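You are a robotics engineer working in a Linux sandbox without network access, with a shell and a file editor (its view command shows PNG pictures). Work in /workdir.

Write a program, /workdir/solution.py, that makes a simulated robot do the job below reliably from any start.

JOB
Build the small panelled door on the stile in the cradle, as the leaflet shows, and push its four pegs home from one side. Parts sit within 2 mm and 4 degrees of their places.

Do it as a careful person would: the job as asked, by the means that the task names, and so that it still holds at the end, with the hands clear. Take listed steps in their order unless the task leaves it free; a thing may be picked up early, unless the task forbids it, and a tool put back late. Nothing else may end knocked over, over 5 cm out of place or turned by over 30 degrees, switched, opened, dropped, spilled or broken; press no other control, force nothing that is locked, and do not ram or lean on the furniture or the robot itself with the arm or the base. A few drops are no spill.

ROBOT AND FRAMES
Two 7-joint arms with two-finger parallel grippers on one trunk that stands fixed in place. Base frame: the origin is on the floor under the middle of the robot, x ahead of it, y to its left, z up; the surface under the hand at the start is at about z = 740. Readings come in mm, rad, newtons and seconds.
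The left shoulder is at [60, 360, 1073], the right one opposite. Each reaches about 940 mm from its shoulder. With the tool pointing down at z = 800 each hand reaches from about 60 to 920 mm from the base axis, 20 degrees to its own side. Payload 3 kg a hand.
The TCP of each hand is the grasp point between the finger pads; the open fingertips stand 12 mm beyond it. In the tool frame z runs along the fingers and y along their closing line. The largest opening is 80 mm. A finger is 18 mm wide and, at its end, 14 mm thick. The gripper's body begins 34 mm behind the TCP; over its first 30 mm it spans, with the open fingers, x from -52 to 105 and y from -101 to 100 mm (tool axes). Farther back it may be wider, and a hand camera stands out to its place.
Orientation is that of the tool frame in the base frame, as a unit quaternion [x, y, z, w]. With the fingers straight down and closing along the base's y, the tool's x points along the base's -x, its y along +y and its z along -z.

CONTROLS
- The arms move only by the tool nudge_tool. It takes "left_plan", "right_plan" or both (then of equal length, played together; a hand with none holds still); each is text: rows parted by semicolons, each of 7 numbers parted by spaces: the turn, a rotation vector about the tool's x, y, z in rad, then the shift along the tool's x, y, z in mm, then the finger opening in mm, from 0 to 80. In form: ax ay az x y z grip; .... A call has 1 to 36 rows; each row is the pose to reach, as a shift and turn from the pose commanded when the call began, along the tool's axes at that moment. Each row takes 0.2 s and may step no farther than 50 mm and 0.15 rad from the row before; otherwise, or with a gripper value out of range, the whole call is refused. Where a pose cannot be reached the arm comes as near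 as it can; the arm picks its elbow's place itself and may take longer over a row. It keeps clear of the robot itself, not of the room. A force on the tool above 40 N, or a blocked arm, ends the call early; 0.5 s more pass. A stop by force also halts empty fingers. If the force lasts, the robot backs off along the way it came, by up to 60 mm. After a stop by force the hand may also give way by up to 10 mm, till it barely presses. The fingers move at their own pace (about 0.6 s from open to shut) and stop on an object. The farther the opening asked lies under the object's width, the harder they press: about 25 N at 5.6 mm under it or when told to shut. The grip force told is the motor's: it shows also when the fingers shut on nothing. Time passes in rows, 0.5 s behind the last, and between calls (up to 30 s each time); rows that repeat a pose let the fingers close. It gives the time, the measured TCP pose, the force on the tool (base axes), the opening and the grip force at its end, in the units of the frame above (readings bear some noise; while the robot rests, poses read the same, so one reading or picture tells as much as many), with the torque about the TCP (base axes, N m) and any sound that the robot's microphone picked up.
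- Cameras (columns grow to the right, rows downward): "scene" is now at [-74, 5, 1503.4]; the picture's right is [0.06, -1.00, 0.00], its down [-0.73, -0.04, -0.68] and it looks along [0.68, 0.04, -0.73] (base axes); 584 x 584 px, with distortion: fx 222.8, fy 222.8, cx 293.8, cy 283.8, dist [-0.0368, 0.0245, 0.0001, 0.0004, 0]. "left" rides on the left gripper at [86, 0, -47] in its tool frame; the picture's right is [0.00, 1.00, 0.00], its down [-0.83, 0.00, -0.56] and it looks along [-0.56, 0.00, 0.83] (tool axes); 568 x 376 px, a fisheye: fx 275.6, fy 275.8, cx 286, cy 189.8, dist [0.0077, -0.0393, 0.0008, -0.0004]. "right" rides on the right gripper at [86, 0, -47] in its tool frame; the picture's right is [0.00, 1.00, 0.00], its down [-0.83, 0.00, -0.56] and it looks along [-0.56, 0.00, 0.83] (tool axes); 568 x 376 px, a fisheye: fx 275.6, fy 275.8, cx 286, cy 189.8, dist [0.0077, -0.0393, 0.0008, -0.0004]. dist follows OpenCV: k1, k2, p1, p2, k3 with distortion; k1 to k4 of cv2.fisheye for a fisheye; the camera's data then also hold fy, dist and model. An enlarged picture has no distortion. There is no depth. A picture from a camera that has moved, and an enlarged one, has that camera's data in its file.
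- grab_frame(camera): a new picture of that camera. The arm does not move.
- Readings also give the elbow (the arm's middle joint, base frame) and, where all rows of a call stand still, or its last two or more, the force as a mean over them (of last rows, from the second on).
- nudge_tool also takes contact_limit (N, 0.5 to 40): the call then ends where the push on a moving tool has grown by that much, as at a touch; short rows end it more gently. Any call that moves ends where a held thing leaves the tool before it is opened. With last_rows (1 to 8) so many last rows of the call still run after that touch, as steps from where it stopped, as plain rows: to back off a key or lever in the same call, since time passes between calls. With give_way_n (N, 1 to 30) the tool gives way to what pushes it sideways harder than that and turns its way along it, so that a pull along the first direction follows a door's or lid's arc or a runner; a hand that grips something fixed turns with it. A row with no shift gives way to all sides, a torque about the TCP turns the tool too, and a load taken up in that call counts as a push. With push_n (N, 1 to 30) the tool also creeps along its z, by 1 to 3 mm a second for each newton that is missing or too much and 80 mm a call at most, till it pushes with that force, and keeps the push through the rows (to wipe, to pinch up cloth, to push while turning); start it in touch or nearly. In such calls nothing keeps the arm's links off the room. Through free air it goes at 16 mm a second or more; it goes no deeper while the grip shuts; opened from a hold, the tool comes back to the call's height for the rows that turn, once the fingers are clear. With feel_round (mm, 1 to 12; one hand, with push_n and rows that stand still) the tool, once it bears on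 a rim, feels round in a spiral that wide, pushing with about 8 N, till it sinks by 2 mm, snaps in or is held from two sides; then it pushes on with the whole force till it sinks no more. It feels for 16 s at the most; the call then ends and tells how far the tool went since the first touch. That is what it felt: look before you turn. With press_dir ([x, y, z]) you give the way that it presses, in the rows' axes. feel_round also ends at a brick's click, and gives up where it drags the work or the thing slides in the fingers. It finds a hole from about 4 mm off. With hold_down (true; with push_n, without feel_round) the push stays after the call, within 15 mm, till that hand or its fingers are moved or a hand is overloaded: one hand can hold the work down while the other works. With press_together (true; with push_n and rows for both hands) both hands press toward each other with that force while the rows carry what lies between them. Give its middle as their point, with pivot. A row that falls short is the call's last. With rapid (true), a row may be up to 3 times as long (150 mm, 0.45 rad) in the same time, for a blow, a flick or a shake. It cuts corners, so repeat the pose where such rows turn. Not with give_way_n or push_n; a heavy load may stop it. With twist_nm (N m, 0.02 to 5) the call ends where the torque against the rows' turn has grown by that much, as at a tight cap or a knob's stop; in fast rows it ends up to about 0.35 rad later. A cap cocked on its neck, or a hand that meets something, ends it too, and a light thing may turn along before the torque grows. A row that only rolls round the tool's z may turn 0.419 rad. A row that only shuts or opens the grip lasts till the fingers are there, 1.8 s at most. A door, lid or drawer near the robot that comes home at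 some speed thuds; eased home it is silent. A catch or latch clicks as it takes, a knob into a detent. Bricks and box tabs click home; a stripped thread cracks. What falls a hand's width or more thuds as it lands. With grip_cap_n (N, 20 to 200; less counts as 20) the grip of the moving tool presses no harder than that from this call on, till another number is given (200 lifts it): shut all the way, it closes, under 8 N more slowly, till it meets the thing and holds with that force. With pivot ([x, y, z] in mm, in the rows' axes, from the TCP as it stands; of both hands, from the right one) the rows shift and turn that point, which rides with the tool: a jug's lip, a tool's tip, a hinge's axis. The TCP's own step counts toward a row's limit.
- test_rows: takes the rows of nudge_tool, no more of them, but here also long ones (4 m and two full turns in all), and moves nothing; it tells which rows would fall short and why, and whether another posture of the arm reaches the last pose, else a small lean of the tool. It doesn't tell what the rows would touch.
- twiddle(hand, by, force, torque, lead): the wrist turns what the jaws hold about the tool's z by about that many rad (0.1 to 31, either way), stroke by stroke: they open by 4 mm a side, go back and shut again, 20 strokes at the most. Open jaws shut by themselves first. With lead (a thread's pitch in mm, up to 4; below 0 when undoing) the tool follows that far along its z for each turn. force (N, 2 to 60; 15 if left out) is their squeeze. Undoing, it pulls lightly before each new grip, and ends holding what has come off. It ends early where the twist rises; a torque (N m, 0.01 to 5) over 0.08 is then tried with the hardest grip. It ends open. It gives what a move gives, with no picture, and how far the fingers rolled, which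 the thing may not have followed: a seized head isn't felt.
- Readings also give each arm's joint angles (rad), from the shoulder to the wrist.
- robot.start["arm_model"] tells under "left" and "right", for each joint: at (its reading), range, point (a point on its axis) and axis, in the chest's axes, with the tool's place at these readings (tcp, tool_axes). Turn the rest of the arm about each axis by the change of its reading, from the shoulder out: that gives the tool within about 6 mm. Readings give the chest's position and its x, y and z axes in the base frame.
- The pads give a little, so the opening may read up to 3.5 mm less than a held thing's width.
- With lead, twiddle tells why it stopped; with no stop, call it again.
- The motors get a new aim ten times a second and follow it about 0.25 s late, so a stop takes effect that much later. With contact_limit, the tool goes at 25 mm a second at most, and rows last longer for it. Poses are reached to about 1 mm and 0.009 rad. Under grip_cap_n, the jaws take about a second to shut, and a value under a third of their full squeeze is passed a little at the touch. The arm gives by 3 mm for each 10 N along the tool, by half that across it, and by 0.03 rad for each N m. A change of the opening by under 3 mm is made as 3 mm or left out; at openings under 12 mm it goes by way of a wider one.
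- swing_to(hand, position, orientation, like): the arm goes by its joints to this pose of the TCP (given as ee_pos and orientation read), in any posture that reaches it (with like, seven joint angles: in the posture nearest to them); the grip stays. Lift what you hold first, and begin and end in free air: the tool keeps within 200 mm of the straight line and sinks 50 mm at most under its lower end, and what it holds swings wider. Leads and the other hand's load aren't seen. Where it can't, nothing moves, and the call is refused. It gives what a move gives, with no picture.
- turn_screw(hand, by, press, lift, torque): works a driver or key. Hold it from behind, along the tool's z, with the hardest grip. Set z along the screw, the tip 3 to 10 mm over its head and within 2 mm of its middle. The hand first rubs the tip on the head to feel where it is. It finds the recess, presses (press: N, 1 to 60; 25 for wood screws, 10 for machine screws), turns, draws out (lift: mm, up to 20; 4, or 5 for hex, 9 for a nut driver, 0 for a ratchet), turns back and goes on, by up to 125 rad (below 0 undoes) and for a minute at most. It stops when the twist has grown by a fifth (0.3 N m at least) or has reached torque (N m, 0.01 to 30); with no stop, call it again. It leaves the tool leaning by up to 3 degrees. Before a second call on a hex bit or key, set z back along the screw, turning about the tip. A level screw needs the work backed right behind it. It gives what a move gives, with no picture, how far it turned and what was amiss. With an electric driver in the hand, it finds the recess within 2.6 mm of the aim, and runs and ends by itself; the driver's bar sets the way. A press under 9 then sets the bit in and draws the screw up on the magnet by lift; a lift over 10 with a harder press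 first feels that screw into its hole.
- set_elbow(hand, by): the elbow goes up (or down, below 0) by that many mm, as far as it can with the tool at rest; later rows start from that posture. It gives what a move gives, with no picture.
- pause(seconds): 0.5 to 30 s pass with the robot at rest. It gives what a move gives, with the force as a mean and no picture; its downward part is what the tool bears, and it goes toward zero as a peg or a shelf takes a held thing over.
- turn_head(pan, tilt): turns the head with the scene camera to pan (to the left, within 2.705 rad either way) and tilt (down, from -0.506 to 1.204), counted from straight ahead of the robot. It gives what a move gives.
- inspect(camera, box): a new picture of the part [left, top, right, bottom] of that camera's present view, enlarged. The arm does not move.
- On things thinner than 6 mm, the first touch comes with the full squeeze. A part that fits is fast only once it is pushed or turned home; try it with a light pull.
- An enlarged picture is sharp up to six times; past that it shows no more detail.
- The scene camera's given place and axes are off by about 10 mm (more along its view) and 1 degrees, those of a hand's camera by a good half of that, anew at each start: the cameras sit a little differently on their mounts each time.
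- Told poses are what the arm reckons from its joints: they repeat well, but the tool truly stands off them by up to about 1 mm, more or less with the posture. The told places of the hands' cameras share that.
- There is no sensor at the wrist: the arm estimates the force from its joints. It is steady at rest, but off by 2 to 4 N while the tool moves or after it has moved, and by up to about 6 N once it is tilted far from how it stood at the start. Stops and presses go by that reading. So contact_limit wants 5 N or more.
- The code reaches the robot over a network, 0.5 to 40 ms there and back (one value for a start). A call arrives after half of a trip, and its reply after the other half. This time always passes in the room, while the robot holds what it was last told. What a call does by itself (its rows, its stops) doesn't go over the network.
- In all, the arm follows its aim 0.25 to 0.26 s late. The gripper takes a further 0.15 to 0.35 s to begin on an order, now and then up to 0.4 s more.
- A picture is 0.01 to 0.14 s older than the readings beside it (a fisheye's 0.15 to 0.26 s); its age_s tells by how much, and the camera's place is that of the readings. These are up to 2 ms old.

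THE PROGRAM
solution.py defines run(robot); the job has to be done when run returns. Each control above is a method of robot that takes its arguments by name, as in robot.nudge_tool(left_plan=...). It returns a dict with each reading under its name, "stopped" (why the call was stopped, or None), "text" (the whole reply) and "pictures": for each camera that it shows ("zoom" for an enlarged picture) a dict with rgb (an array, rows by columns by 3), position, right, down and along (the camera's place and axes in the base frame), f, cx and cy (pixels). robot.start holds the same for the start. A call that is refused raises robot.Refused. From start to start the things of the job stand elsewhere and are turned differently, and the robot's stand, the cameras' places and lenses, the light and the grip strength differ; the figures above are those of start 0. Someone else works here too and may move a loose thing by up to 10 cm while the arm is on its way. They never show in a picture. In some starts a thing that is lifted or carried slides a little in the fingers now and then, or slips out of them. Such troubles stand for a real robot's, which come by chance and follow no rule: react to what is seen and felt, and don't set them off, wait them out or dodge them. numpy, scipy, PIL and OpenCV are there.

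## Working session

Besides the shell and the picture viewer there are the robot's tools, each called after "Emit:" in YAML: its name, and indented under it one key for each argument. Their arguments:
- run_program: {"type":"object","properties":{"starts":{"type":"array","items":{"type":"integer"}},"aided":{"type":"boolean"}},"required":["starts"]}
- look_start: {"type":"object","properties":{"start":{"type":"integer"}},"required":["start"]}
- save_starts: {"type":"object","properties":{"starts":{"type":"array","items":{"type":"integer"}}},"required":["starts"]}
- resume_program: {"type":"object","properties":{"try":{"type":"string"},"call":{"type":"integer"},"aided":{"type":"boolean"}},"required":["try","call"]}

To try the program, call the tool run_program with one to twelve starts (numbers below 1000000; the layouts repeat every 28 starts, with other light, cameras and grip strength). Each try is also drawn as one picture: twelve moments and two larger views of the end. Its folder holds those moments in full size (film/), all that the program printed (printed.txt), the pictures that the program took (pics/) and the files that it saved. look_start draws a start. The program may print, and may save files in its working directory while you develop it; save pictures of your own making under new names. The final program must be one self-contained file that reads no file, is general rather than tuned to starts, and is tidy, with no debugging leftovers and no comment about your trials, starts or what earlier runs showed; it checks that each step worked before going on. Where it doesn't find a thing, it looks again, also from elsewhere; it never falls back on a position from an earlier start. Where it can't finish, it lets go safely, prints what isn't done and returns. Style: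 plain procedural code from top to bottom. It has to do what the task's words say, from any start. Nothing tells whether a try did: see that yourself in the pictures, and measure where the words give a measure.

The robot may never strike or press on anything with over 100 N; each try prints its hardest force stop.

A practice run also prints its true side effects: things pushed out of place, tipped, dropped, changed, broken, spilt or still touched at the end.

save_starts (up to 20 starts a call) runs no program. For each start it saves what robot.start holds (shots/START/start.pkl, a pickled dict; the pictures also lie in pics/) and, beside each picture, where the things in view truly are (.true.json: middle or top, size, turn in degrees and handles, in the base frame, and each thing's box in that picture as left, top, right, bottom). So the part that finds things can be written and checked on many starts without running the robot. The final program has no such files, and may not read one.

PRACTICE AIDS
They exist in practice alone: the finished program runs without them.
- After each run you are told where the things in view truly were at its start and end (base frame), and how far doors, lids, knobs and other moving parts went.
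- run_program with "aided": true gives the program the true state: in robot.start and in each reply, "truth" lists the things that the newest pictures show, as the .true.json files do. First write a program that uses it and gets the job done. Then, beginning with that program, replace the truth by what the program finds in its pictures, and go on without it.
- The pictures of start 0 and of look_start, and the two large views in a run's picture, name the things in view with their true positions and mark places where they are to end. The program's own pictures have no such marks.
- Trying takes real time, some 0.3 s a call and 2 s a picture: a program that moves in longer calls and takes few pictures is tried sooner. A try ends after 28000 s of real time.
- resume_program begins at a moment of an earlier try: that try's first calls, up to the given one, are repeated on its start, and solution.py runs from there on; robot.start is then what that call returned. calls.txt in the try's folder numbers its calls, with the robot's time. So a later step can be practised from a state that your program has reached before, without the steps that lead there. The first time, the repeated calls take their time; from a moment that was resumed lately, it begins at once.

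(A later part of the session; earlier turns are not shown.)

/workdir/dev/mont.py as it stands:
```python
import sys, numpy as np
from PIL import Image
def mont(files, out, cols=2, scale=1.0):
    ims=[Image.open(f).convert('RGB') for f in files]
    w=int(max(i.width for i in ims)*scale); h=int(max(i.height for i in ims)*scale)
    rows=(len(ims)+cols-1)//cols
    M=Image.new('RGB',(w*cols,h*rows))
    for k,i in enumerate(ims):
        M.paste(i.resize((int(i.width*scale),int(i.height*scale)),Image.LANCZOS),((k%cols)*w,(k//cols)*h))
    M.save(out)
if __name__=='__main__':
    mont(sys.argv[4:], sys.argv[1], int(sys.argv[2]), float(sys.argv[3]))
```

```bash
cd /workdir && cat src/75_joining.py src/80_job.py dev/debug.py
```

```text
# ---------------------------------------------------------------- making the joints

def post_watcher(robot, name, goal):
    """Takes the free hand to where its camera sees the joint from another side; returns the hands that see it."""
    hand, kind = things[name]['hand'], things[name]['kind']
    poses = [frame(p=-goal['way'] * (goal['depth'] + 5) * k) @ goal['pose'] for k in (1, .5, 0)]
    tools = [T @ inv(things[name]['grip']) for T in poses]
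    points = carry(poses[0], grid((4, 12, 20), (-3, 3), (-3, 3))) if kind == 'peg' else carry(poses[1], shape_of(name)['skin'][::4])
    azimuth = {'panel': 20, 'stile': 20, 'peg': 70}.get(kind, 55) * SIDE[hand]
    for distance in (200, 270, 340, 420)[kind != 'peg':]:
        posture = viewpoint(OTHER[hand], points, azimuth, 28, distance, tools + [tools[-1] @ shift(z=-45)])
        if posture is not None:
            set_jaws(robot, OTHER[hand], 80)
            travel(robot, OTHER[hand], posture)
            return hand, OTHER[hand]
    return hand,


def look_at_joint(robot, name, way, eyes):
    """Views of a part, with close ones of the end that goes in."""
    part = corners_of(name)
    end = part[part @ way > (part @ way).max() - 8]
    spots = [end.mean(0) + grid(*[(-30, 30)] * 3)]
    if things[name]['kind'] == 'stile':
        spots = [spots[0] + pose_of(name)[:3, 1] * y for y in (-120, 120)]
    return [look(robot, hand, None, part, *spots) for hand in eyes]


def line_up(robot, name, goal, eyes):
    """Brings the part to just before its joint, by sight."""
    hand = things[name]['hand']
    for attempt in range(6):
        views = look_at_joint(robot, name, goal['way'], eyes)
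        check_hold(name)
        if refit(views, name, slides(name)) < SEEN:
            raise Setback('the %s is not seen in the hand' % name)
        target = goal_for(goal['joint'], goal['short'] + goal['depth'] + 5)['pose']
        if 'rail' in name and not attempt:
            weigh_rails(views, [name])
            if things[name]['kind'] != JOINTS[goal['joint']][0] or apart(pose_of(name), target)[1] > 90:
                raise Setback('the grooves of the %s do not suit this joint' % name)
        if things[name]['kind'] == 'peg':
            set_pose(name, pose_of(name) @ spin(X, -np.degrees(untwist(inv(target) @ pose_of(name))[3])))
        if np.isinf(held_costs(name, [goal_for(goal['joint'], goal['short'])], -1)[0]):
            raise Setback('the %s has slid in the jaws' % name)
        error = largest_gap(name, pose_of(name), target)
        if glide(robot, hand, target @ inv(pose_of(name)) @ arms[hand]['aim'], 6, contact_limit=15) and error < 1.2 + .2 * attempt:
            return
    raise Setback('the %s would not line up' % name)


def measure_joint(robot, name, joint, eyes, missing):
    """Looks whether a part that was let go stands in the joint, and how far it stands proud."""
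    thing, way, depth = things[name], way_into(joint), JOINTS[joint][4]
    thing.update(joint=joint, lost=False, inspected=thing['kind'] == 'panel', proud=max(0, missing))
    thing['pose'] = frame(p=-way * thing['proud']) @ seat_of(joint)
    inward = way @ thing['pose'][:3, :3]
    changes = frame(p=inward * (thing['proud'] - np.arange(0, depth, .7))[:, None])
    views = look_at_joint(robot, name, way, eyes)
    if refit(views, name, changes, .4 + abs(inward), 2 if thing['kind'] == 'peg' else .5) < SEEN:
        thing.update(joint=None, lost=True)
        raise Setback('the %s does not stand in its joint' % name)
    proud, aside, degrees = misfit(name, joint)
    thing.update(proud=max(0, proud), seated=max(proud, aside) < 2 and degrees < (6 if thing['kind'] == 'peg' else 4))


def insert(robot, name, goal):
    """Pushes the held part into its joint and lets go."""
    hand, joint, way = things[name]['hand'], goal['joint'], goal['way']
    eyes, level = post_watcher(robot, name, goal), things[name]['kind'] == 'peg'
    for _ in range(3):
        line_up(robot, name, goal, eyes)
        for force in (8, 22):
            missing = misfit(name, joint)[0] - goal['short']
            if force == 8 or 1 < missing < goal['depth'] - 5:
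                push(robot, hand, way, missing + (1.5 if level else force / 2.5) * (not goal['short']), force)
                check_hold(name)
            if arms[hand]['hindered']:
                rest(robot, OTHER[hand])
                eyes = [hand]
        missing = misfit(name, joint)[0] - goal['short']
        if missing < 4 or missing < goal['depth'] / 2 < 20:
            release(robot, hand)
            return measure_joint(robot, name, joint, eyes, missing + goal['short'] * level)
        glide(robot, hand, frame(p=-way * (goal['depth'] + 8 - missing)) @ arms[hand]['aim'], 3)
    raise Setback('the %s would not go in' % name)


def press_home(robot, name):
    """Presses with shut fingertips on a part that stands proud of its seat."""
    joint, kind = things[name]['joint'], things[name]['kind']
    way, missing, T = way_into(joint), things[name]['proud'], pose_of(name)
    spot = T[:3, 3] + way * ((corners_of(name) - T[:3, 3]) @ way).min()
    if kind == 'stile':
        spot += T[:3, 1] * np.clip(-8000 * T[:3, 1] @ way, -100, 100)
    side = unit(np.cross(way, (.3, .9, .1)))
    plan = plan_touch(name, frame(np.c_[np.cross(side, way), side, way], spot), range(0, 360, 15), way * missing)
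    if not plan:
        raise Setback('the %s cannot be pressed home' % name)
    hand, touch = plan['hand'], put_fingertips(robot, name, plan)
    push(robot, hand, way, missing + (9 if kind == 'peg' else 22), 28)
    glide(robot, hand, frame(p=-way * 45) @ touch, 8)
    measure_joint(robot, name, joint, [hand], 0)


def face_door(robot, hand, points):
    """Takes a hand to where its camera sees these points of the door from the front and from its own side."""
    rest(robot, OTHER[hand])
    for distance in (230, 300, 380):
        posture = viewpoint(hand, points, -50 * SIDE[hand], 22, distance)
        if posture is not None:
            set_jaws(robot, hand, 80)
            return travel(robot, hand, posture)
    raise Setback('the %s hand has no view of the door' % hand)


def inspect_door(robot):
    """Measures the frame and the pegs once more, each from its own side. A closed frame holds the panels in place."""
    for hand in HANDS:
        joints = [joint for joint in fitted() if OTHER[hand] not in joint and not things[fitted()[joint]].get('inspected')]
        if joints:
            face_door(robot, hand, np.array([seat_of(joint)[:3, 3] for joint in joints]))
        for joint in joints:
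            name = fitted()[joint]
            measure_joint(robot, name, joint, [hand], things[name]['proud'])
            things[name]['inspected'] = True


# ---------------------------------------------------------------- the job

RAILS = {'rail %d' % k: 'rail' for k in (1, 2, 3)}
PROUD = {'panel': 2, 'stile': 1.1, 'peg': 1.1}      # a part that stands farther out of its seat is pressed home
EARLY = ('right end rail', 'lower left peg', 'lower right peg')     # these leave more room for the rest
SHORT = {'panel': (0, 8, 16, 24), 'peg': (0, 3, 6, 10)}     # how early the jaws may let go where they have no room


def lying_on(name):
    """The loose parts that are in the way of lifting this one."""
    group = wedge_of(name) or [name]
    return [other for other in loose() if other not in group
            and any(reaches_into(low, other, range(8, 60, 8)) > 0 and pose_of(other)[2, 3] > pose_of(low)[2, 3] for low in group)]


def clear_way(robot, kind, goals):
    """Puts aside a loose part that lies on one of this kind or hems it in, or else pushes that one into the open."""
    for name in loose(kind):
        for other in lying_on(name):
            return put_aside(robot, (lying_on(other) or [other])[0])
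        for other in loose():
            if other != name and things[other]['kind'] not in ('panel', 'peg') and plan_pick(name, ways_in(name, goals), [other])[1]:
                return put_aside(robot, other)
        plan = kind != 'peg' and plan_shove(name, goals)
        if plan:
            return shove(robot, name, plan)
    things[loose(kind)[0]]['lost'] = kind != 'peg'
    raise Setback('there is no grip on the %s' % kind)


def fit_next(robot, kind):
    """Fits one loose part of this kind, or first clears the way for it."""
    goals = [goal_for(joint, short) for joint in JOINTS for short in SHORT.get(kind, [0])
             if JOINTS[joint][0] == kind and joint not in fitted()]
    due = [goal for goal in goals if goal['joint'] in EARLY] or goals
    later = [dict(goal, cost=goal['cost'] + 3) for goal in goals if 'upper' in goal['joint'] and due is not goals]
    free = [part for name in loose(kind) if not lying_on(name) for part in wedge_of(name) or [name]]
    if carried() and carried() not in loose(kind):
        put_aside(robot, carried())
    elif carried() or pick_up(robot, free, due) or (later and pick_up(robot, free, later)):
        insert(robot, carried(), bring(robot, carried(), due + later))
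    else:
        clear_way(robot, kind, due)


def find_lost(robot, name):
    """Looks for a part in the joint at which it was last known, then round that place."""
    last = pose_of(name)
    for joint in JOINTS:
        if JOINTS[joint][0] == things[name]['kind'] and joint not in fitted():
            missing, aside, _ = misfit(name, joint)
            if aside < 6 and missing < JOINTS[joint][4] + 15:
                hand = 'right' if 'right' in joint else 'left'
                face_door(robot, hand, carry(seat_of(joint), shape_of(name)['corners']))
                try:
                    return measure_joint(robot, name, joint, [hand], min(missing, JOINTS[joint][4] / 3))
                except Setback:
                    set_pose(name, last)
    thing = things.pop(name)
    try:
        find_parts(robot, {name: RAILS.get(name, thing['kind'])}, last[:3, 3] * [1, 1, 0] + (BENCH + 30) * Z)
    finally:
        things.setdefault(name, thing)


def next_step(robot):
    """Does what is due next; tells whether there was anything left to do."""
    busy = [hand for hand in HANDS if held_by(hand)]
    for hand in busy:
        set_jaws(robot, hand, 0)
        check_hold(held_by(hand)[0])
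    riders = [name for name in things if things[name].get('rides')]
    lost = [name for name in things if things[name].get('lost')]
    proud = [name for name in fitted().values()
             if things[name]['proud'] > PROUD.get(things[name]['kind'], 1.5) and things[name].get('pressed', 0) < 3]
    kinds = [kind for kind, *_ in JOINTS.values() if loose(kind)]
    if not set(RAILS) <= set(things):
        things.clear()
        views = find_jig(robot)
        find_parts(robot, RAILS, carry(pose_of('jig'), (-10, 330, 20)), views)
    elif busy and (things[carried()].pop('awkward', False) or len(busy) > 1):
        set_down(robot, things[carried()]['hand'])
    elif riders:
        put_aside(robot, riders[0])
    elif lost and not busy:
        find_lost(robot, lost[0])
    elif proud and not busy:
        things[proud[0]]['pressed'] = things[proud[0]].get('pressed', 0) + 1
        press_home(robot, proud[0])
    elif kinds:
        fit_next(robot, kinds[0])
    elif not all(things[name]['inspected'] for name in fitted().values()):
        inspect_door(robot)
    else:
        return False
    return True


def leave(robot):
    """Sets down what is still held and takes both hands clear."""
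    for hand in HANDS * 3:
        try:
            if held_by(hand):
                set_down(robot, hand)
            rest(robot, hand)
        except Setback as setback:
            print(setback)


def run(robot):
    set_up_arms(robot.start)
    setbacks = []
    while len(setbacks) < 30 and max(map(setbacks.count, setbacks), default=0) < 4:
        try:
            if not next_step(robot):
                break
        except Setback as setback:
            print(setback)
            setbacks.append(str(setback))
    leave(robot)
    undone = [joint for joint in JOINTS if joint not in fitted() or not things[fitted()[joint]]['seated']]
    print('not in place: ' + ', '.join(undone) if undone else 'the door is built and pegged')


import time, os, pickle, traceback, copy, builtins
from PIL import Image
np.set_printoptions(precision=2,suppress=True,linewidth=170)
_t0=time.time(); _n=[0]; _calls=[0]; _rt=[0]; _shots=[0]; _log=open('log.txt','w'); _sets=[]; _refits=[]
def say(*a): builtins.print('[%4.0f %3d]'%(time.time()-_t0,_calls[0]),*a,flush=True,file=_log)
def print(*a): say('!!!',*a); _sets.append(' '.join(map(str,a))[:70])
def pv(T): return untwist(T)*[1,1,1,57.3,57.3,57.3]
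def save_sheet(ims,tag):
    _n[0]+=1; M=np.concatenate(ims,1); Image.fromarray(M).save('v%03d_%s.jpg'%(_n[0],tag.replace(' ','_')),quality=80); return _n[0]
def wrap(fn,after=None,before=None):
    f=globals()[fn]
    def g(*a,**k):
        b=before(*a,**k) if before else None
        r=f(*a,**k)
        if after: after(r,b,*a,**k)
        return r
    globals()[fn]=g
def _mv(r,b,hand,shots): r['shots']=list(range(_shots[0]-len(shots),_shots[0]))
wrap('make_view',_mv)
def bare(views): return [{k:copy.deepcopy(x) for k,x in v.items() if k!='pictures'} for v in views]
def _pre(views,name,changes=None,*a):
    _refits.append(dict(things=copy.deepcopy(things),arms=copy.deepcopy(arms),views=bare(views),name=name,changes=None if changes is None else len(changes),args=a))
    return pose_of(name)
def _refit(r,b,views,name,*a,**k):
    n=save_sheet([overlay(v,i) for v in views for i in range(min(2,len(v['pictures'])))],name)
    say(' refit v%d'%n,name,'score %.2f'%r,'n',[len(support([v],name)) for v in views],'moved',np.round(pv(inv(b)@pose_of(name)),1),'at',np.round(pose_of(name)[:3,3],1),
        'views',np.array([view_suits(v) for v in views]),np.round([norm(v['slack'][:3]) for v in views],1),*(['gap',arms[things[name]['hand']]['gap']] if things[name].get('hand') else []))
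wrap('refit',_refit,_pre)
_finds=[]
def _pf(views,shape,centre,radius): _finds.append(dict(things=copy.deepcopy(things),arms=copy.deepcopy(arms),views=bare(views),centre=centre,kind=[k for k in SHAPES if SHAPES[k] is shape][0]))
wrap('guess_poses',None,_pf)
wrap('close_in',None,lambda robot,name,plan: say('take',name,things[name]['kind'],plan['hand'],'w',plan['width'],'skew',plan['skew'],'tcp in part',plan['tool'][:3,3],'z',(pose_of(name)@plan['tool'])[:3,2],'from',things[name].get('hand')))
wrap('set_jaws',lambda r,b,robot,hand,o: o==0 and say(' gap',hand,arms[hand]['gap']))
wrap('push',lambda r,b,robot,hand,way,d,f: say(' push',hand,'asked %.1f went %.1f'%(d,(arms[hand]['pose'][:3,3]-b)@way),'limit',f,r,'F',arms[hand]['force']),lambda robot,hand,*a: arms[hand]['pose'][:3,3])
wrap('insert',None,lambda robot,name,goal: say('insert',name,goal.get('joint'),things[name]['hand'],'short',goal['short'],'z',arms[things[name]['hand']]['pose'][:3,2]))
wrap('set_down',None,lambda robot,name: say('set down',name))
wrap('inspect_door',None,lambda robot: say('inspect'))
wrap('put_aside',None,lambda robot,name: say('put aside',name))
wrap('weigh_rails',lambda *a: say(' votes',{n:(t['kind'][:3],np.round(t['votes']-t['votes'].max()).tolist()) for n,t in things.items() if 'rail' in n and not t.get('joint')}))
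wrap('pick_out',lambda r,b,views,name,*a: say(' pick_out',name,'%.2f'%r,pose_of(name)[:3,3] if name in things else ''))
wrap('calibrate',lambda r,b,views: say('calibrated',r,pv(pose_of('jig')),[pv(arms[h]['lens']) for h in HANDS],np.array([support([v],'jig').mean() for v in views])))
wrap('measure_joint',lambda r,b,robot,name,joint,*a: say('SEATED',name,joint,np.array(misfit(name,joint)),'jig',pv(pose_of('jig'))[[0,1,2,5]]))
wrap('press_home',None,lambda robot,name: say('press',name,things[name]['proud']))
def _save(robot):
    pickle.dump((things,arms),open('state_%d.pkl'%_calls[0],'wb')); say('--- step')
wrap('next_step',None,_save)
class Spy:
    def __init__(s,r): s.r=r; s.start=r.start; s.Refused=r.Refused
    def __getattr__(s,k):
        f=getattr(s.r,k)
        def g(**kw):
            t=time.time(); rep=f(**kw); _calls[0]+=1; _rt[0]+=time.time()-t; _shots[0]+=k=='inspect'
            for l in rep.get('text','').split('\n'):
                if any(w in l.lower() for w in ('heard','stopped','short')) and 'as was asked' not in l: say('   TEXT',k,l[:160])
            return rep
        return g
_run=run
def run(robot):
    try: _run(Spy(robot))
    except Exception: say(traceback.format_exc()); _sets.append(traceback.format_exc()[-60:])
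    say('end; robot time',round(_rt[0]))
    pickle.dump(_finds,open('finds.pkl','wb')); pickle.dump(_refits,open('refits.pkl','wb'))
    builtins.print('fitted',len(fitted()),'proud',[round(float(things[n]['proud']),1) for n in fitted().values()],_sets[-6:],len(_sets))

_la=lever_apart
def lever_apart(robot,name,wedge):
    _g=globals()['glide']; fs=[]
    def g(robot_,hand,T,*a,**k):
        r=_g(robot_,hand,T,*a,**k); fs.append(round(float(norm(arms[hand]['force'])))); return r
    globals()['glide']=g
    try: _la(robot,name,wedge)
    finally: globals()['glide']=_g; say(' lever forces',fs,'gaps',[arms[h]['gap'] for h in HANDS])
wrap('shove',None,lambda robot,name,plan: say('shove',name,plan['hand'],plan['stroke'],plan['tool'][:3,2:].T.ravel()))
```

Emit:
run_program:
  starts: [16,17,18,19,20]

```text
start 16: the program ran to its end; ended at 877 s after 775 calls; force stops 0; side effects: none; picture: runs/041_start16/film.png
truly, at the start (base frame, mm): end rail middle [852.0, 245.0, 763.0], turned 12.0 degrees; end rail middle [730.0, 260.0, 836.0], turned -90.0 degrees; middle rail middle [783.0, 427.0, 763.0], turned 174.0 degrees; raised panel middle [820.0, -260.0, 812.0], turned -90.0 degrees; raised panel middle [895.0, -260.0, 812.0], turned -90.0 degrees; grooved stile middle [672.0, 40.0, 772.0], turned -90.0 degrees; door peg middle [723.0, -205.0, 792.0], turned -90.0 degrees; door peg middle [723.0, -245.0, 792.0], turned -90.0 degrees; door peg middle [723.0, -285.0, 792.0], turned -90.0 degrees; door peg middle [723.0, -325.0, 792.0], turned -90.0 degrees; grooved stile middle [790.0, 29.0, 796.0], turned -90.0 degrees
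truly, at the end (base frame, mm): end rail middle [790.0, -96.0, 868.0], turned 90.0 degrees; end rail middle [791.0, 156.0, 868.0], turned -90.0 degrees; middle rail middle [790.0, 29.0, 868.0], turned 90.0 degrees; raised panel middle [790.0, 92.0, 868.0], turned 90.0 degrees; raised panel middle [790.0, -34.0, 868.0], turned -90.0 degrees; grooved stile middle [790.0, 29.0, 940.0], turned -90.0 degrees; door peg middle [782.0, -96.0, 801.0], turned -92.0 degrees; door peg middle [783.0, 156.0, 801.0], turned -88.0 degrees; door peg middle [782.0, -97.0, 935.0], turned -88.0 degrees; door peg middle [783.0, 155.0, 935.0], turned -89.0 degrees; grooved stile middle [790.0, 30.0, 796.0], turned -90.0 degrees
fitted 10 proud [0.6, 0.2, 1.1, 0.4, 0.4, 0.6, 0.9, 0.0, 0.2, 0.6] ['the door is built and pegged'] 1

start 17: the program ran to its end; ended at 873 s after 762 calls; force stops 0; side effects: none; picture: runs/041_start17/film.png
truly, at the start (base frame, mm): end rail middle [839.0, 61.0, 772.0], turned -2.0 degrees; end rail middle [779.0, 277.0, 763.0], turned -11.0 degrees; middle rail middle [820.0, 196.0, 763.0], turned -54.0 degrees; raised panel middle [820.0, -410.0, 812.0], turned -90.0 degrees; raised panel middle [895.0, -410.0, 812.0], turned -90.0 degrees; grooved stile middle [672.0, -110.0, 772.0], turned -90.0 degrees; door peg middle [723.0, -355.0, 792.0], turned -90.0 degrees; door peg middle [723.0, -395.0, 792.0], turned -90.0 degrees; door peg middle [723.0, -435.0, 792.0], turned -90.0 degrees; door peg middle [723.0, -475.0, 792.0], turned -90.0 degrees; grooved stile middle [790.0, -120.0, 796.0], turned -90.0 degrees
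truly, at the end (base frame, mm): end rail middle [791.0, -246.0, 868.0], turned 90.0 degrees; end rail middle [790.0, 6.0, 868.0], turned -90.0 degrees; middle rail middle [790.0, -120.0, 868.0], turned -90.0 degrees; raised panel middle [790.0, -183.0, 868.0], turned -90.0 degrees; raised panel middle [790.0, -57.0, 868.0], turned 90.0 degrees; grooved stile middle [791.0, -120.0, 940.0], turned 90.0 degrees; door peg middle [783.0, -246.0, 935.0], turned -90.0 degrees; door peg middle [782.0, 6.0, 935.0], turned -88.0 degrees; door peg middle [782.0, -246.0, 801.0], turned -93.0 degrees; door peg middle [782.0, 6.0, 801.0], turned -90.0 degrees; grooved stile middle [790.0, -120.0, 796.0], turned -90.0 degrees
fitted 10 proud [0.6, 0.2, 0.3, 0.3, 0.8, 0.6, 0.8, 0.0, 0.0, 0.0] ['the door is built and pegged'] 1

start 18: the program ran to its end; ended at 799 s after 719 calls; force stops 0; side effects: none; picture: runs/041_start18/film.png
truly, at the start (base frame, mm): end rail middle [817.0, 244.0, 763.0], turned 40.0 degrees; end rail middle [704.0, 350.0, 792.0], turned 71.0 degrees; middle rail middle [836.0, 320.0, 763.0], turned -143.0 degrees; raised panel middle [820.0, -310.0, 812.0], turned -90.0 degrees; raised panel middle [895.0, -310.0, 812.0], turned -90.0 degrees; grooved stile middle [672.0, -10.0, 772.0], turned -90.0 degrees; door peg middle [723.0, -255.0, 792.0], turned -90.0 degrees; door peg middle [723.0, -295.0, 792.0], turned -90.0 degrees; door peg middle [723.0, -335.0, 792.0], turned -90.0 degrees; door peg middle [723.0, -375.0, 792.0], turned -90.0 degrees; grooved stile middle [790.0, -20.0, 796.0], turned -90.0 degrees; door jig board middle [790.0, -20.0, 772.0], turned -90.0 degrees
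truly, at the end (base frame, mm): end rail middle [791.0, 106.0, 868.0], turned -90.0 degrees; end rail middle [791.0, -146.0, 868.0], turned 90.0 degrees; middle rail middle [791.0, -21.0, 868.0], turned 90.0 degrees; raised panel middle [790.0, -83.0, 868.0], turned -90.0 degrees; raised panel middle [791.0, 42.0, 868.0], turned 90.0 degrees; grooved stile middle [791.0, -21.0, 940.0], turned 90.0 degrees; door peg middle [782.0, -146.0, 801.0], turned -89.0 degrees; door peg middle [783.0, 106.0, 801.0], turned -90.0 degrees; door peg middle [783.0, 105.0, 935.0], turned -90.0 degrees; door peg middle [783.0, -146.0, 935.0], turned -94.0 degrees; grooved stile middle [790.0, -21.0, 796.0], turned -90.0 degrees
fitted 10 proud [0.7, 0.9, 0.3, 0.6, 0.5, 0.6, 0.2, 0.0, 0.0, 0.0] ['the door is built and pegged'] 1

start 19: the program ran to its end; ended at 963 s after 869 calls; force stops 0; side effects: none; picture: runs/041_start19/film.png
truly, at the start (base frame, mm): end rail middle [849.0, 274.0, 763.0], turned -84.0 degrees; end rail middle [744.0, 188.0, 795.0], turned -94.0 degrees; middle rail middle [811.0, 233.0, 779.0], turned -118.0 degrees; raised panel middle [820.0, -310.0, 812.0], turned -90.0 degrees; raised panel middle [895.0, -310.0, 812.0], turned -90.0 degrees; grooved stile middle [672.0, -10.0, 772.0], turned -90.0 degrees; door peg middle [723.0, -255.0, 792.0], turned -90.0 degrees; door peg middle [723.0, -295.0, 792.0], turned -90.0 degrees; door peg middle [723.0, -335.0, 792.0], turned -90.0 degrees; door peg middle [723.0, -375.0, 792.0], turned -90.0 degrees; grooved stile middle [790.0, -20.0, 796.0], turned -90.0 degrees
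truly, at the end (base frame, mm): end rail middle [792.0, 106.0, 868.0], turned -90.0 degrees; end rail middle [794.0, -146.0, 868.0], turned 90.0 degrees; middle rail middle [793.0, -20.0, 868.0], turned 90.0 degrees; raised panel middle [793.0, -83.0, 868.0], turned -89.0 degrees; raised panel middle [793.0, 43.0, 868.0], turned 90.0 degrees; grooved stile middle [793.0, -20.0, 940.0], turned 90.0 degrees; door peg middle [784.0, 106.0, 801.0], turned -89.0 degrees; door peg middle [786.0, -146.0, 801.0], turned -90.0 degrees; door peg middle [784.0, 106.0, 935.0], turned -86.0 degrees; door peg middle [727.0, -199.0, 759.0], turned 135.0 degrees; grooved stile middle [793.0, -20.0, 796.0], turned -90.0 degrees
fitted 9 proud [0.4, 0.8, 0.6, 0.3, 0.3, 0.0, 0.1, 0.1, 0.4] ['the peg 4 does not stand in its joint', 'there is no grip on the peg', 'there is no grip on the peg', 'there is no grip on the peg', 'there is no grip on the peg', 'not in place: upper right peg'] 6

start 20: the program ran to its end; ended at 774 s after 692 calls; force stops 0; side effects: none; picture: runs/041_start20/film.png
truly, at the start (base frame, mm): end rail middle [718.0, 365.0, 795.0], turned -89.0 degrees; end rail middle [839.0, 248.0, 763.0], turned 102.0 degrees; middle rail middle [824.0, 342.0, 763.0], turned -34.0 degrees; raised panel middle [820.0, -310.0, 812.0], turned -90.0 degrees; raised panel middle [895.0, -310.0, 812.0], turned -90.0 degrees; grooved stile middle [672.0, -10.0, 772.0], turned -90.0 degrees; door peg middle [723.0, -255.0, 792.0], turned -90.0 degrees; door peg middle [723.0, -295.0, 792.0], turned -90.0 degrees; door peg middle [723.0, -335.0, 792.0], turned -90.0 degrees; door peg middle [723.0, -375.0, 792.0], turned -90.0 degrees; grooved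 stile middle [790.0, -20.0, 796.0], turned -90.0 degrees; door jig board middle [790.0, -20.0, 772.0], turned -90.0 degrees
truly, at the end (base frame, mm): end rail middle [790.0, -147.0, 868.0], turned 90.0 degrees; end rail middle [790.0, 105.0, 868.0], turned -90.0 degrees; middle rail middle [790.0, -21.0, 868.0], turned -90.0 degrees; raised panel middle [790.0, -84.0, 868.0], turned -90.0 degrees; raised panel middle [790.0, 42.0, 868.0], turned 90.0 degrees; grooved stile middle [790.0, -21.0, 940.0], turned 90.0 degrees; door peg middle [782.0, 106.0, 801.0], turned -86.0 degrees; door peg middle [782.0, -147.0, 801.0], turned -91.0 degrees; door peg middle [783.0, -147.0, 935.0], turned -94.0 degrees; door peg middle [782.0, 105.0, 935.0], turned -88.0 degrees; grooved stile middle [790.0, -21.0, 796.0], turned -90.0 degrees
fitted 10 proud [0.6, 0.3, 0.4, 0.6, 0.6, 0.6, 0.9, 0.0, 0.3, 0.0] ['the door is built and pegged'] 1
```

```bash
cd /workdir; grep -n -E '!!!|TEXT' runs/041_start19/log.txt; tail -n 60 runs/041_start19/log.txt | cut -c1-220
```

```text
145:[1058 695]    TEXT nudge_tool heard: thud
147:[1064 704] !!! the peg 4 does not stand in its joint
157:[1256 867] !!! there is no grip on the peg
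159:[1257 867] !!! there is no grip on the peg
161:[1257 867] !!! there is no grip on the peg
163:[1257 867] !!! there is no grip on the peg
164:[1262 869] !!! not in place: upper right peg
[ 822 519] --- step
[ 822 519] press peg 1 10.225127187856458
[ 826 522]  gap right 0.0
[ 837 528]  push right asked 19.2 went 17.4 limit 28 True F [-6.   0.1 -0.9]
[ 842 533]  refit v43 peg 1 score 0.69 n [71] moved [-0.   0.2 -0.6 -1.1  1.5  0.1] at [779.5 105.9 801.5] views [0.6] [0.3]
[ 842 533] SEATED peg 1 lower left peg [0.29 0.54 1.57] jig [790.12 -20.41 740.84  -0.03]
[ 842 533] --- step
[ 844 533] take peg 2 peg right w 13.0 skew 0 tcp in part [-17.1    0.56   1.39] z [ 0.89 -0.19 -0.42] from None
[ 849 539]  refit v44 peg 2 score 0.78 n [71] moved [ 0.1 -0.1  0.1 -0.1  0.4 -0.3] at [ 719.6 -295.5  792.9] views [0.68] [0.8]
[ 855 543]  gap right 11.7
[ 862 547]  refit v45 peg 2 score 0.74 n [71] moved [-0.4 -0.   0.7  1.  -0.2 -0.1] at [ 684.4 -295.5  791.6] views [0.64] [0.6] gap 11.6
[ 867 549] insert peg 2 lower right peg right short 0 z [ 0.86 -0.2  -0.47]
[ 879 560]  refit v46 peg 2 score 0.79 n [68, 74] moved [ 0.1  0.4 -0.4  0.7 -1.   0.7] at [ 722.5 -145.5  801.9] views [0.64 0.61] [0.4 1. ] gap 11.6
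[ 889 569]  refit v47 peg 2 score 0.82 n [69, 71] moved [ 0.  -0.2  0.1  0.5 -0.4  0.2] at [ 753.4 -146.8  801.8] views [0.6  0.61] [0.4 0.7] gap 11.6
[ 898 571]  push right asked 27.4 went 25.8 limit 8 True F [-7.2  0.1  0.6]
[ 909 581]  refit v48 peg 2 score 0.80 n [67, 58] moved [-0.   0.5  0.   0.3 -3.  -0.2] at [ 779.2 -145.9  801.9] views [0.64 0.61] [0.6 0.7]
[ 909 581] SEATED peg 2 lower right peg [0.25 0.58 3.03] jig [790.19 -20.35 740.83  -0.04]
[ 909 581] --- step
[ 913 583] take peg 3 peg right w 13.0 skew 0 tcp in part [-16.    0.    2.6] z [ 0.54 -0.   -0.84] from None
[ 917 589]  refit v49 peg 3 score 0.76 n [48] moved [ 0.1 -0.2 -0.6 -0.3 -2.1 -0. ] at [ 719.6 -335.5  792.3] views [0.63] [0.5]
[ 924 593]  gap right 11.7
[ 929 597]  refit v50 peg 3 score 0.79 n [93] moved [ 0.1  0.2  0.8  0.2  0.4 -0.2] at [ 684.8 -335.4  791.6] views [0.55] [0.6] gap 11.7
[ 935 601] insert peg 3 upper left peg right short 0 z [ 0.51  0.61 -0.61]
[ 946 612]  refit v51 peg 3 score 0.77 n [92, 68] moved [-0.7  0.5  0.6 -1.2  1.3  1.5] at [722.7 106.  937.1] views [0.64 0.64] [1.  1.1] gap 11.7
[ 957 621]  refit v52 peg 3 score 0.76 n [77, 61] moved [ 0.7  0.1 -0.4 -0.5  0.2 -0.2] at [754.3 105.6 936.3] views [0.57 0.59] [0.9 1. ] gap 11.7
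[ 966 623]  push right asked 27.1 went 26.5 limit 8 True F [-2.5  0.  -1.8]
[ 975 633]  refit v53 peg 3 score 0.79 n [29, 55] moved [ 0.4 -0.   0.1 -0.2 -2.5  0.2] at [780.3 105.4 936. ] views [0.64 0.61] [1.4 1.1]
[ 975 633] SEATED peg 3 upper left peg [-0.05  0.23  2.46] jig [790.64 -20.51 740.81  -0.06]
[ 975 633] --- step
[ 978 635] take peg 4 peg right w 13.0 skew 0 tcp in part [-16.    0.    2.6] z [ 0.54 -0.   -0.84] from None
[ 985 645]  refit v54 peg 4 score 0.77 n [48] moved [-0.1 -0.1 -0.1 -0.3 -2.5  0. ] at [ 719.7 -375.6  792.7] views [0.61] [0.8]
[ 989 649]  gap right 11.7
[ 995 653]  refit v55 peg 4 score 0.80 n [87] moved [-0.6 -0.1 -0.  -0.2 -0.4  0.1] at [ 684.7 -375.7  790.9] views [0.45] [0.3] gap 11.7
[1007 661] insert peg 4 upper right peg right short 0 z [ 0.49 -0.61 -0.62]
[1020 673]  refit v56 peg 4 score 0.83 n [83, 79] moved [ 0.4  0.1  0.4 -1.   1.2 -1.3] at [ 724.4 -146.9  937. ] views [0.64 0.66] [0.2 1.1] gap 11.7
[1029 682]  refit v57 peg 4 score 0.78 n [78, 82] moved [-0.1  1.4  0.9  0.1 -0.1  0.4] at [ 753.7 -145.1  936.2] views [0.6  0.65] [0.8 1.4] gap 11.7
[1038 691]  refit v58 peg 4 score 0.78 n [75, 81] moved [ 0.2 -0.1 -0.3 -0.3 -0.4  0.5] at [ 753.8 -146.4  935.9] views [0.58 0.64] [1.  1.3] gap 11.7
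[1045 693]  push right asked 27.5 went 11.9 limit 8 False F [-4.   1.5  1.6]
[1053 694]  push right asked 15.6 went 11.8 limit 22 True F [-19.3  -0.5   4.3]
[1058 695]    TEXT nudge_tool heard: thud
[1064 704]  refit v59 peg 4 score 0.30 n [30, 56] moved [ 0.4 -0.2  0.3 -0.1 -0.1  0. ] at [ 777.9 -146.4  936. ] views [0.62 0.64] [2.  1.6]
[1064 704] !!! the peg 4 does not stand in its joint
[1064 704] --- step
[1075 715]  refit v60 peg 4 score 0.20 n [57] moved [ 0.8 -0.4  0.1  0.  -0.2  0.1] at [ 778.8 -146.7  936.1] views [0.61] [2.6]
[1110 746]  pick_out peg 4 0.37 
[1149 777]  pick_out peg 4 0.32 
[1186 806]  pick_out peg 4 0.41 
[1223 837]  pick_out peg 4 0.41 
[1256 867]  pick_out peg 4 0.69 [ 726.06 -196.99  760.77]
[1256 867]  votes {}
[1256 867] --- step
[1256 867] !!! there is no grip on the peg
[1256 867] --- step
[1257 867] !!! there is no grip on the peg
[1257 867] --- step
[1257 867] !!! there is no grip on the peg
[1257 867] --- step
[1257 867] !!! there is no grip on the peg
[1262 869] !!! not in place: upper right peg
[1262 869] end; robot time 1005
```

```bash
cd /workdir && ls runs/041_start19 | grep v05; sed -n 680,698p runs/041_start19/calls.txt | cut -c1-260; python3 dev/mont.py /tmp/m.png 1 1 runs/041_start19/v057* runs/041_start19/v058* runs/041_start19/v059*
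```

```text
v050_peg_3.jpg
v051_peg_3.jpg
v052_peg_3.jpg
v053_peg_3.jpg
v054_peg_4.jpg
v055_peg_4.jpg
v056_peg_4.jpg
v057_peg_4.jpg
v058_peg_4.jpg
v059_peg_4.jpg
680 769.1 s inspect
681 769.1 s inspect
682 769.1 s inspect
683 771.5 s nudge_tool
684 772.5 s pause
685 772.5 s inspect
686 772.5 s inspect
687 772.6 s inspect
688 773.6 s pause
689 773.6 s inspect
690 773.6 s inspect
691 773.6 s inspect
692 776.1 s nudge_tool
693 779.0 s nudge_tool
694 781.7 s nudge_tool
695 784.4 s nudge_tool
696 786.1 s nudge_tool
697 787.1 s pause
698 787.1 s inspect
```

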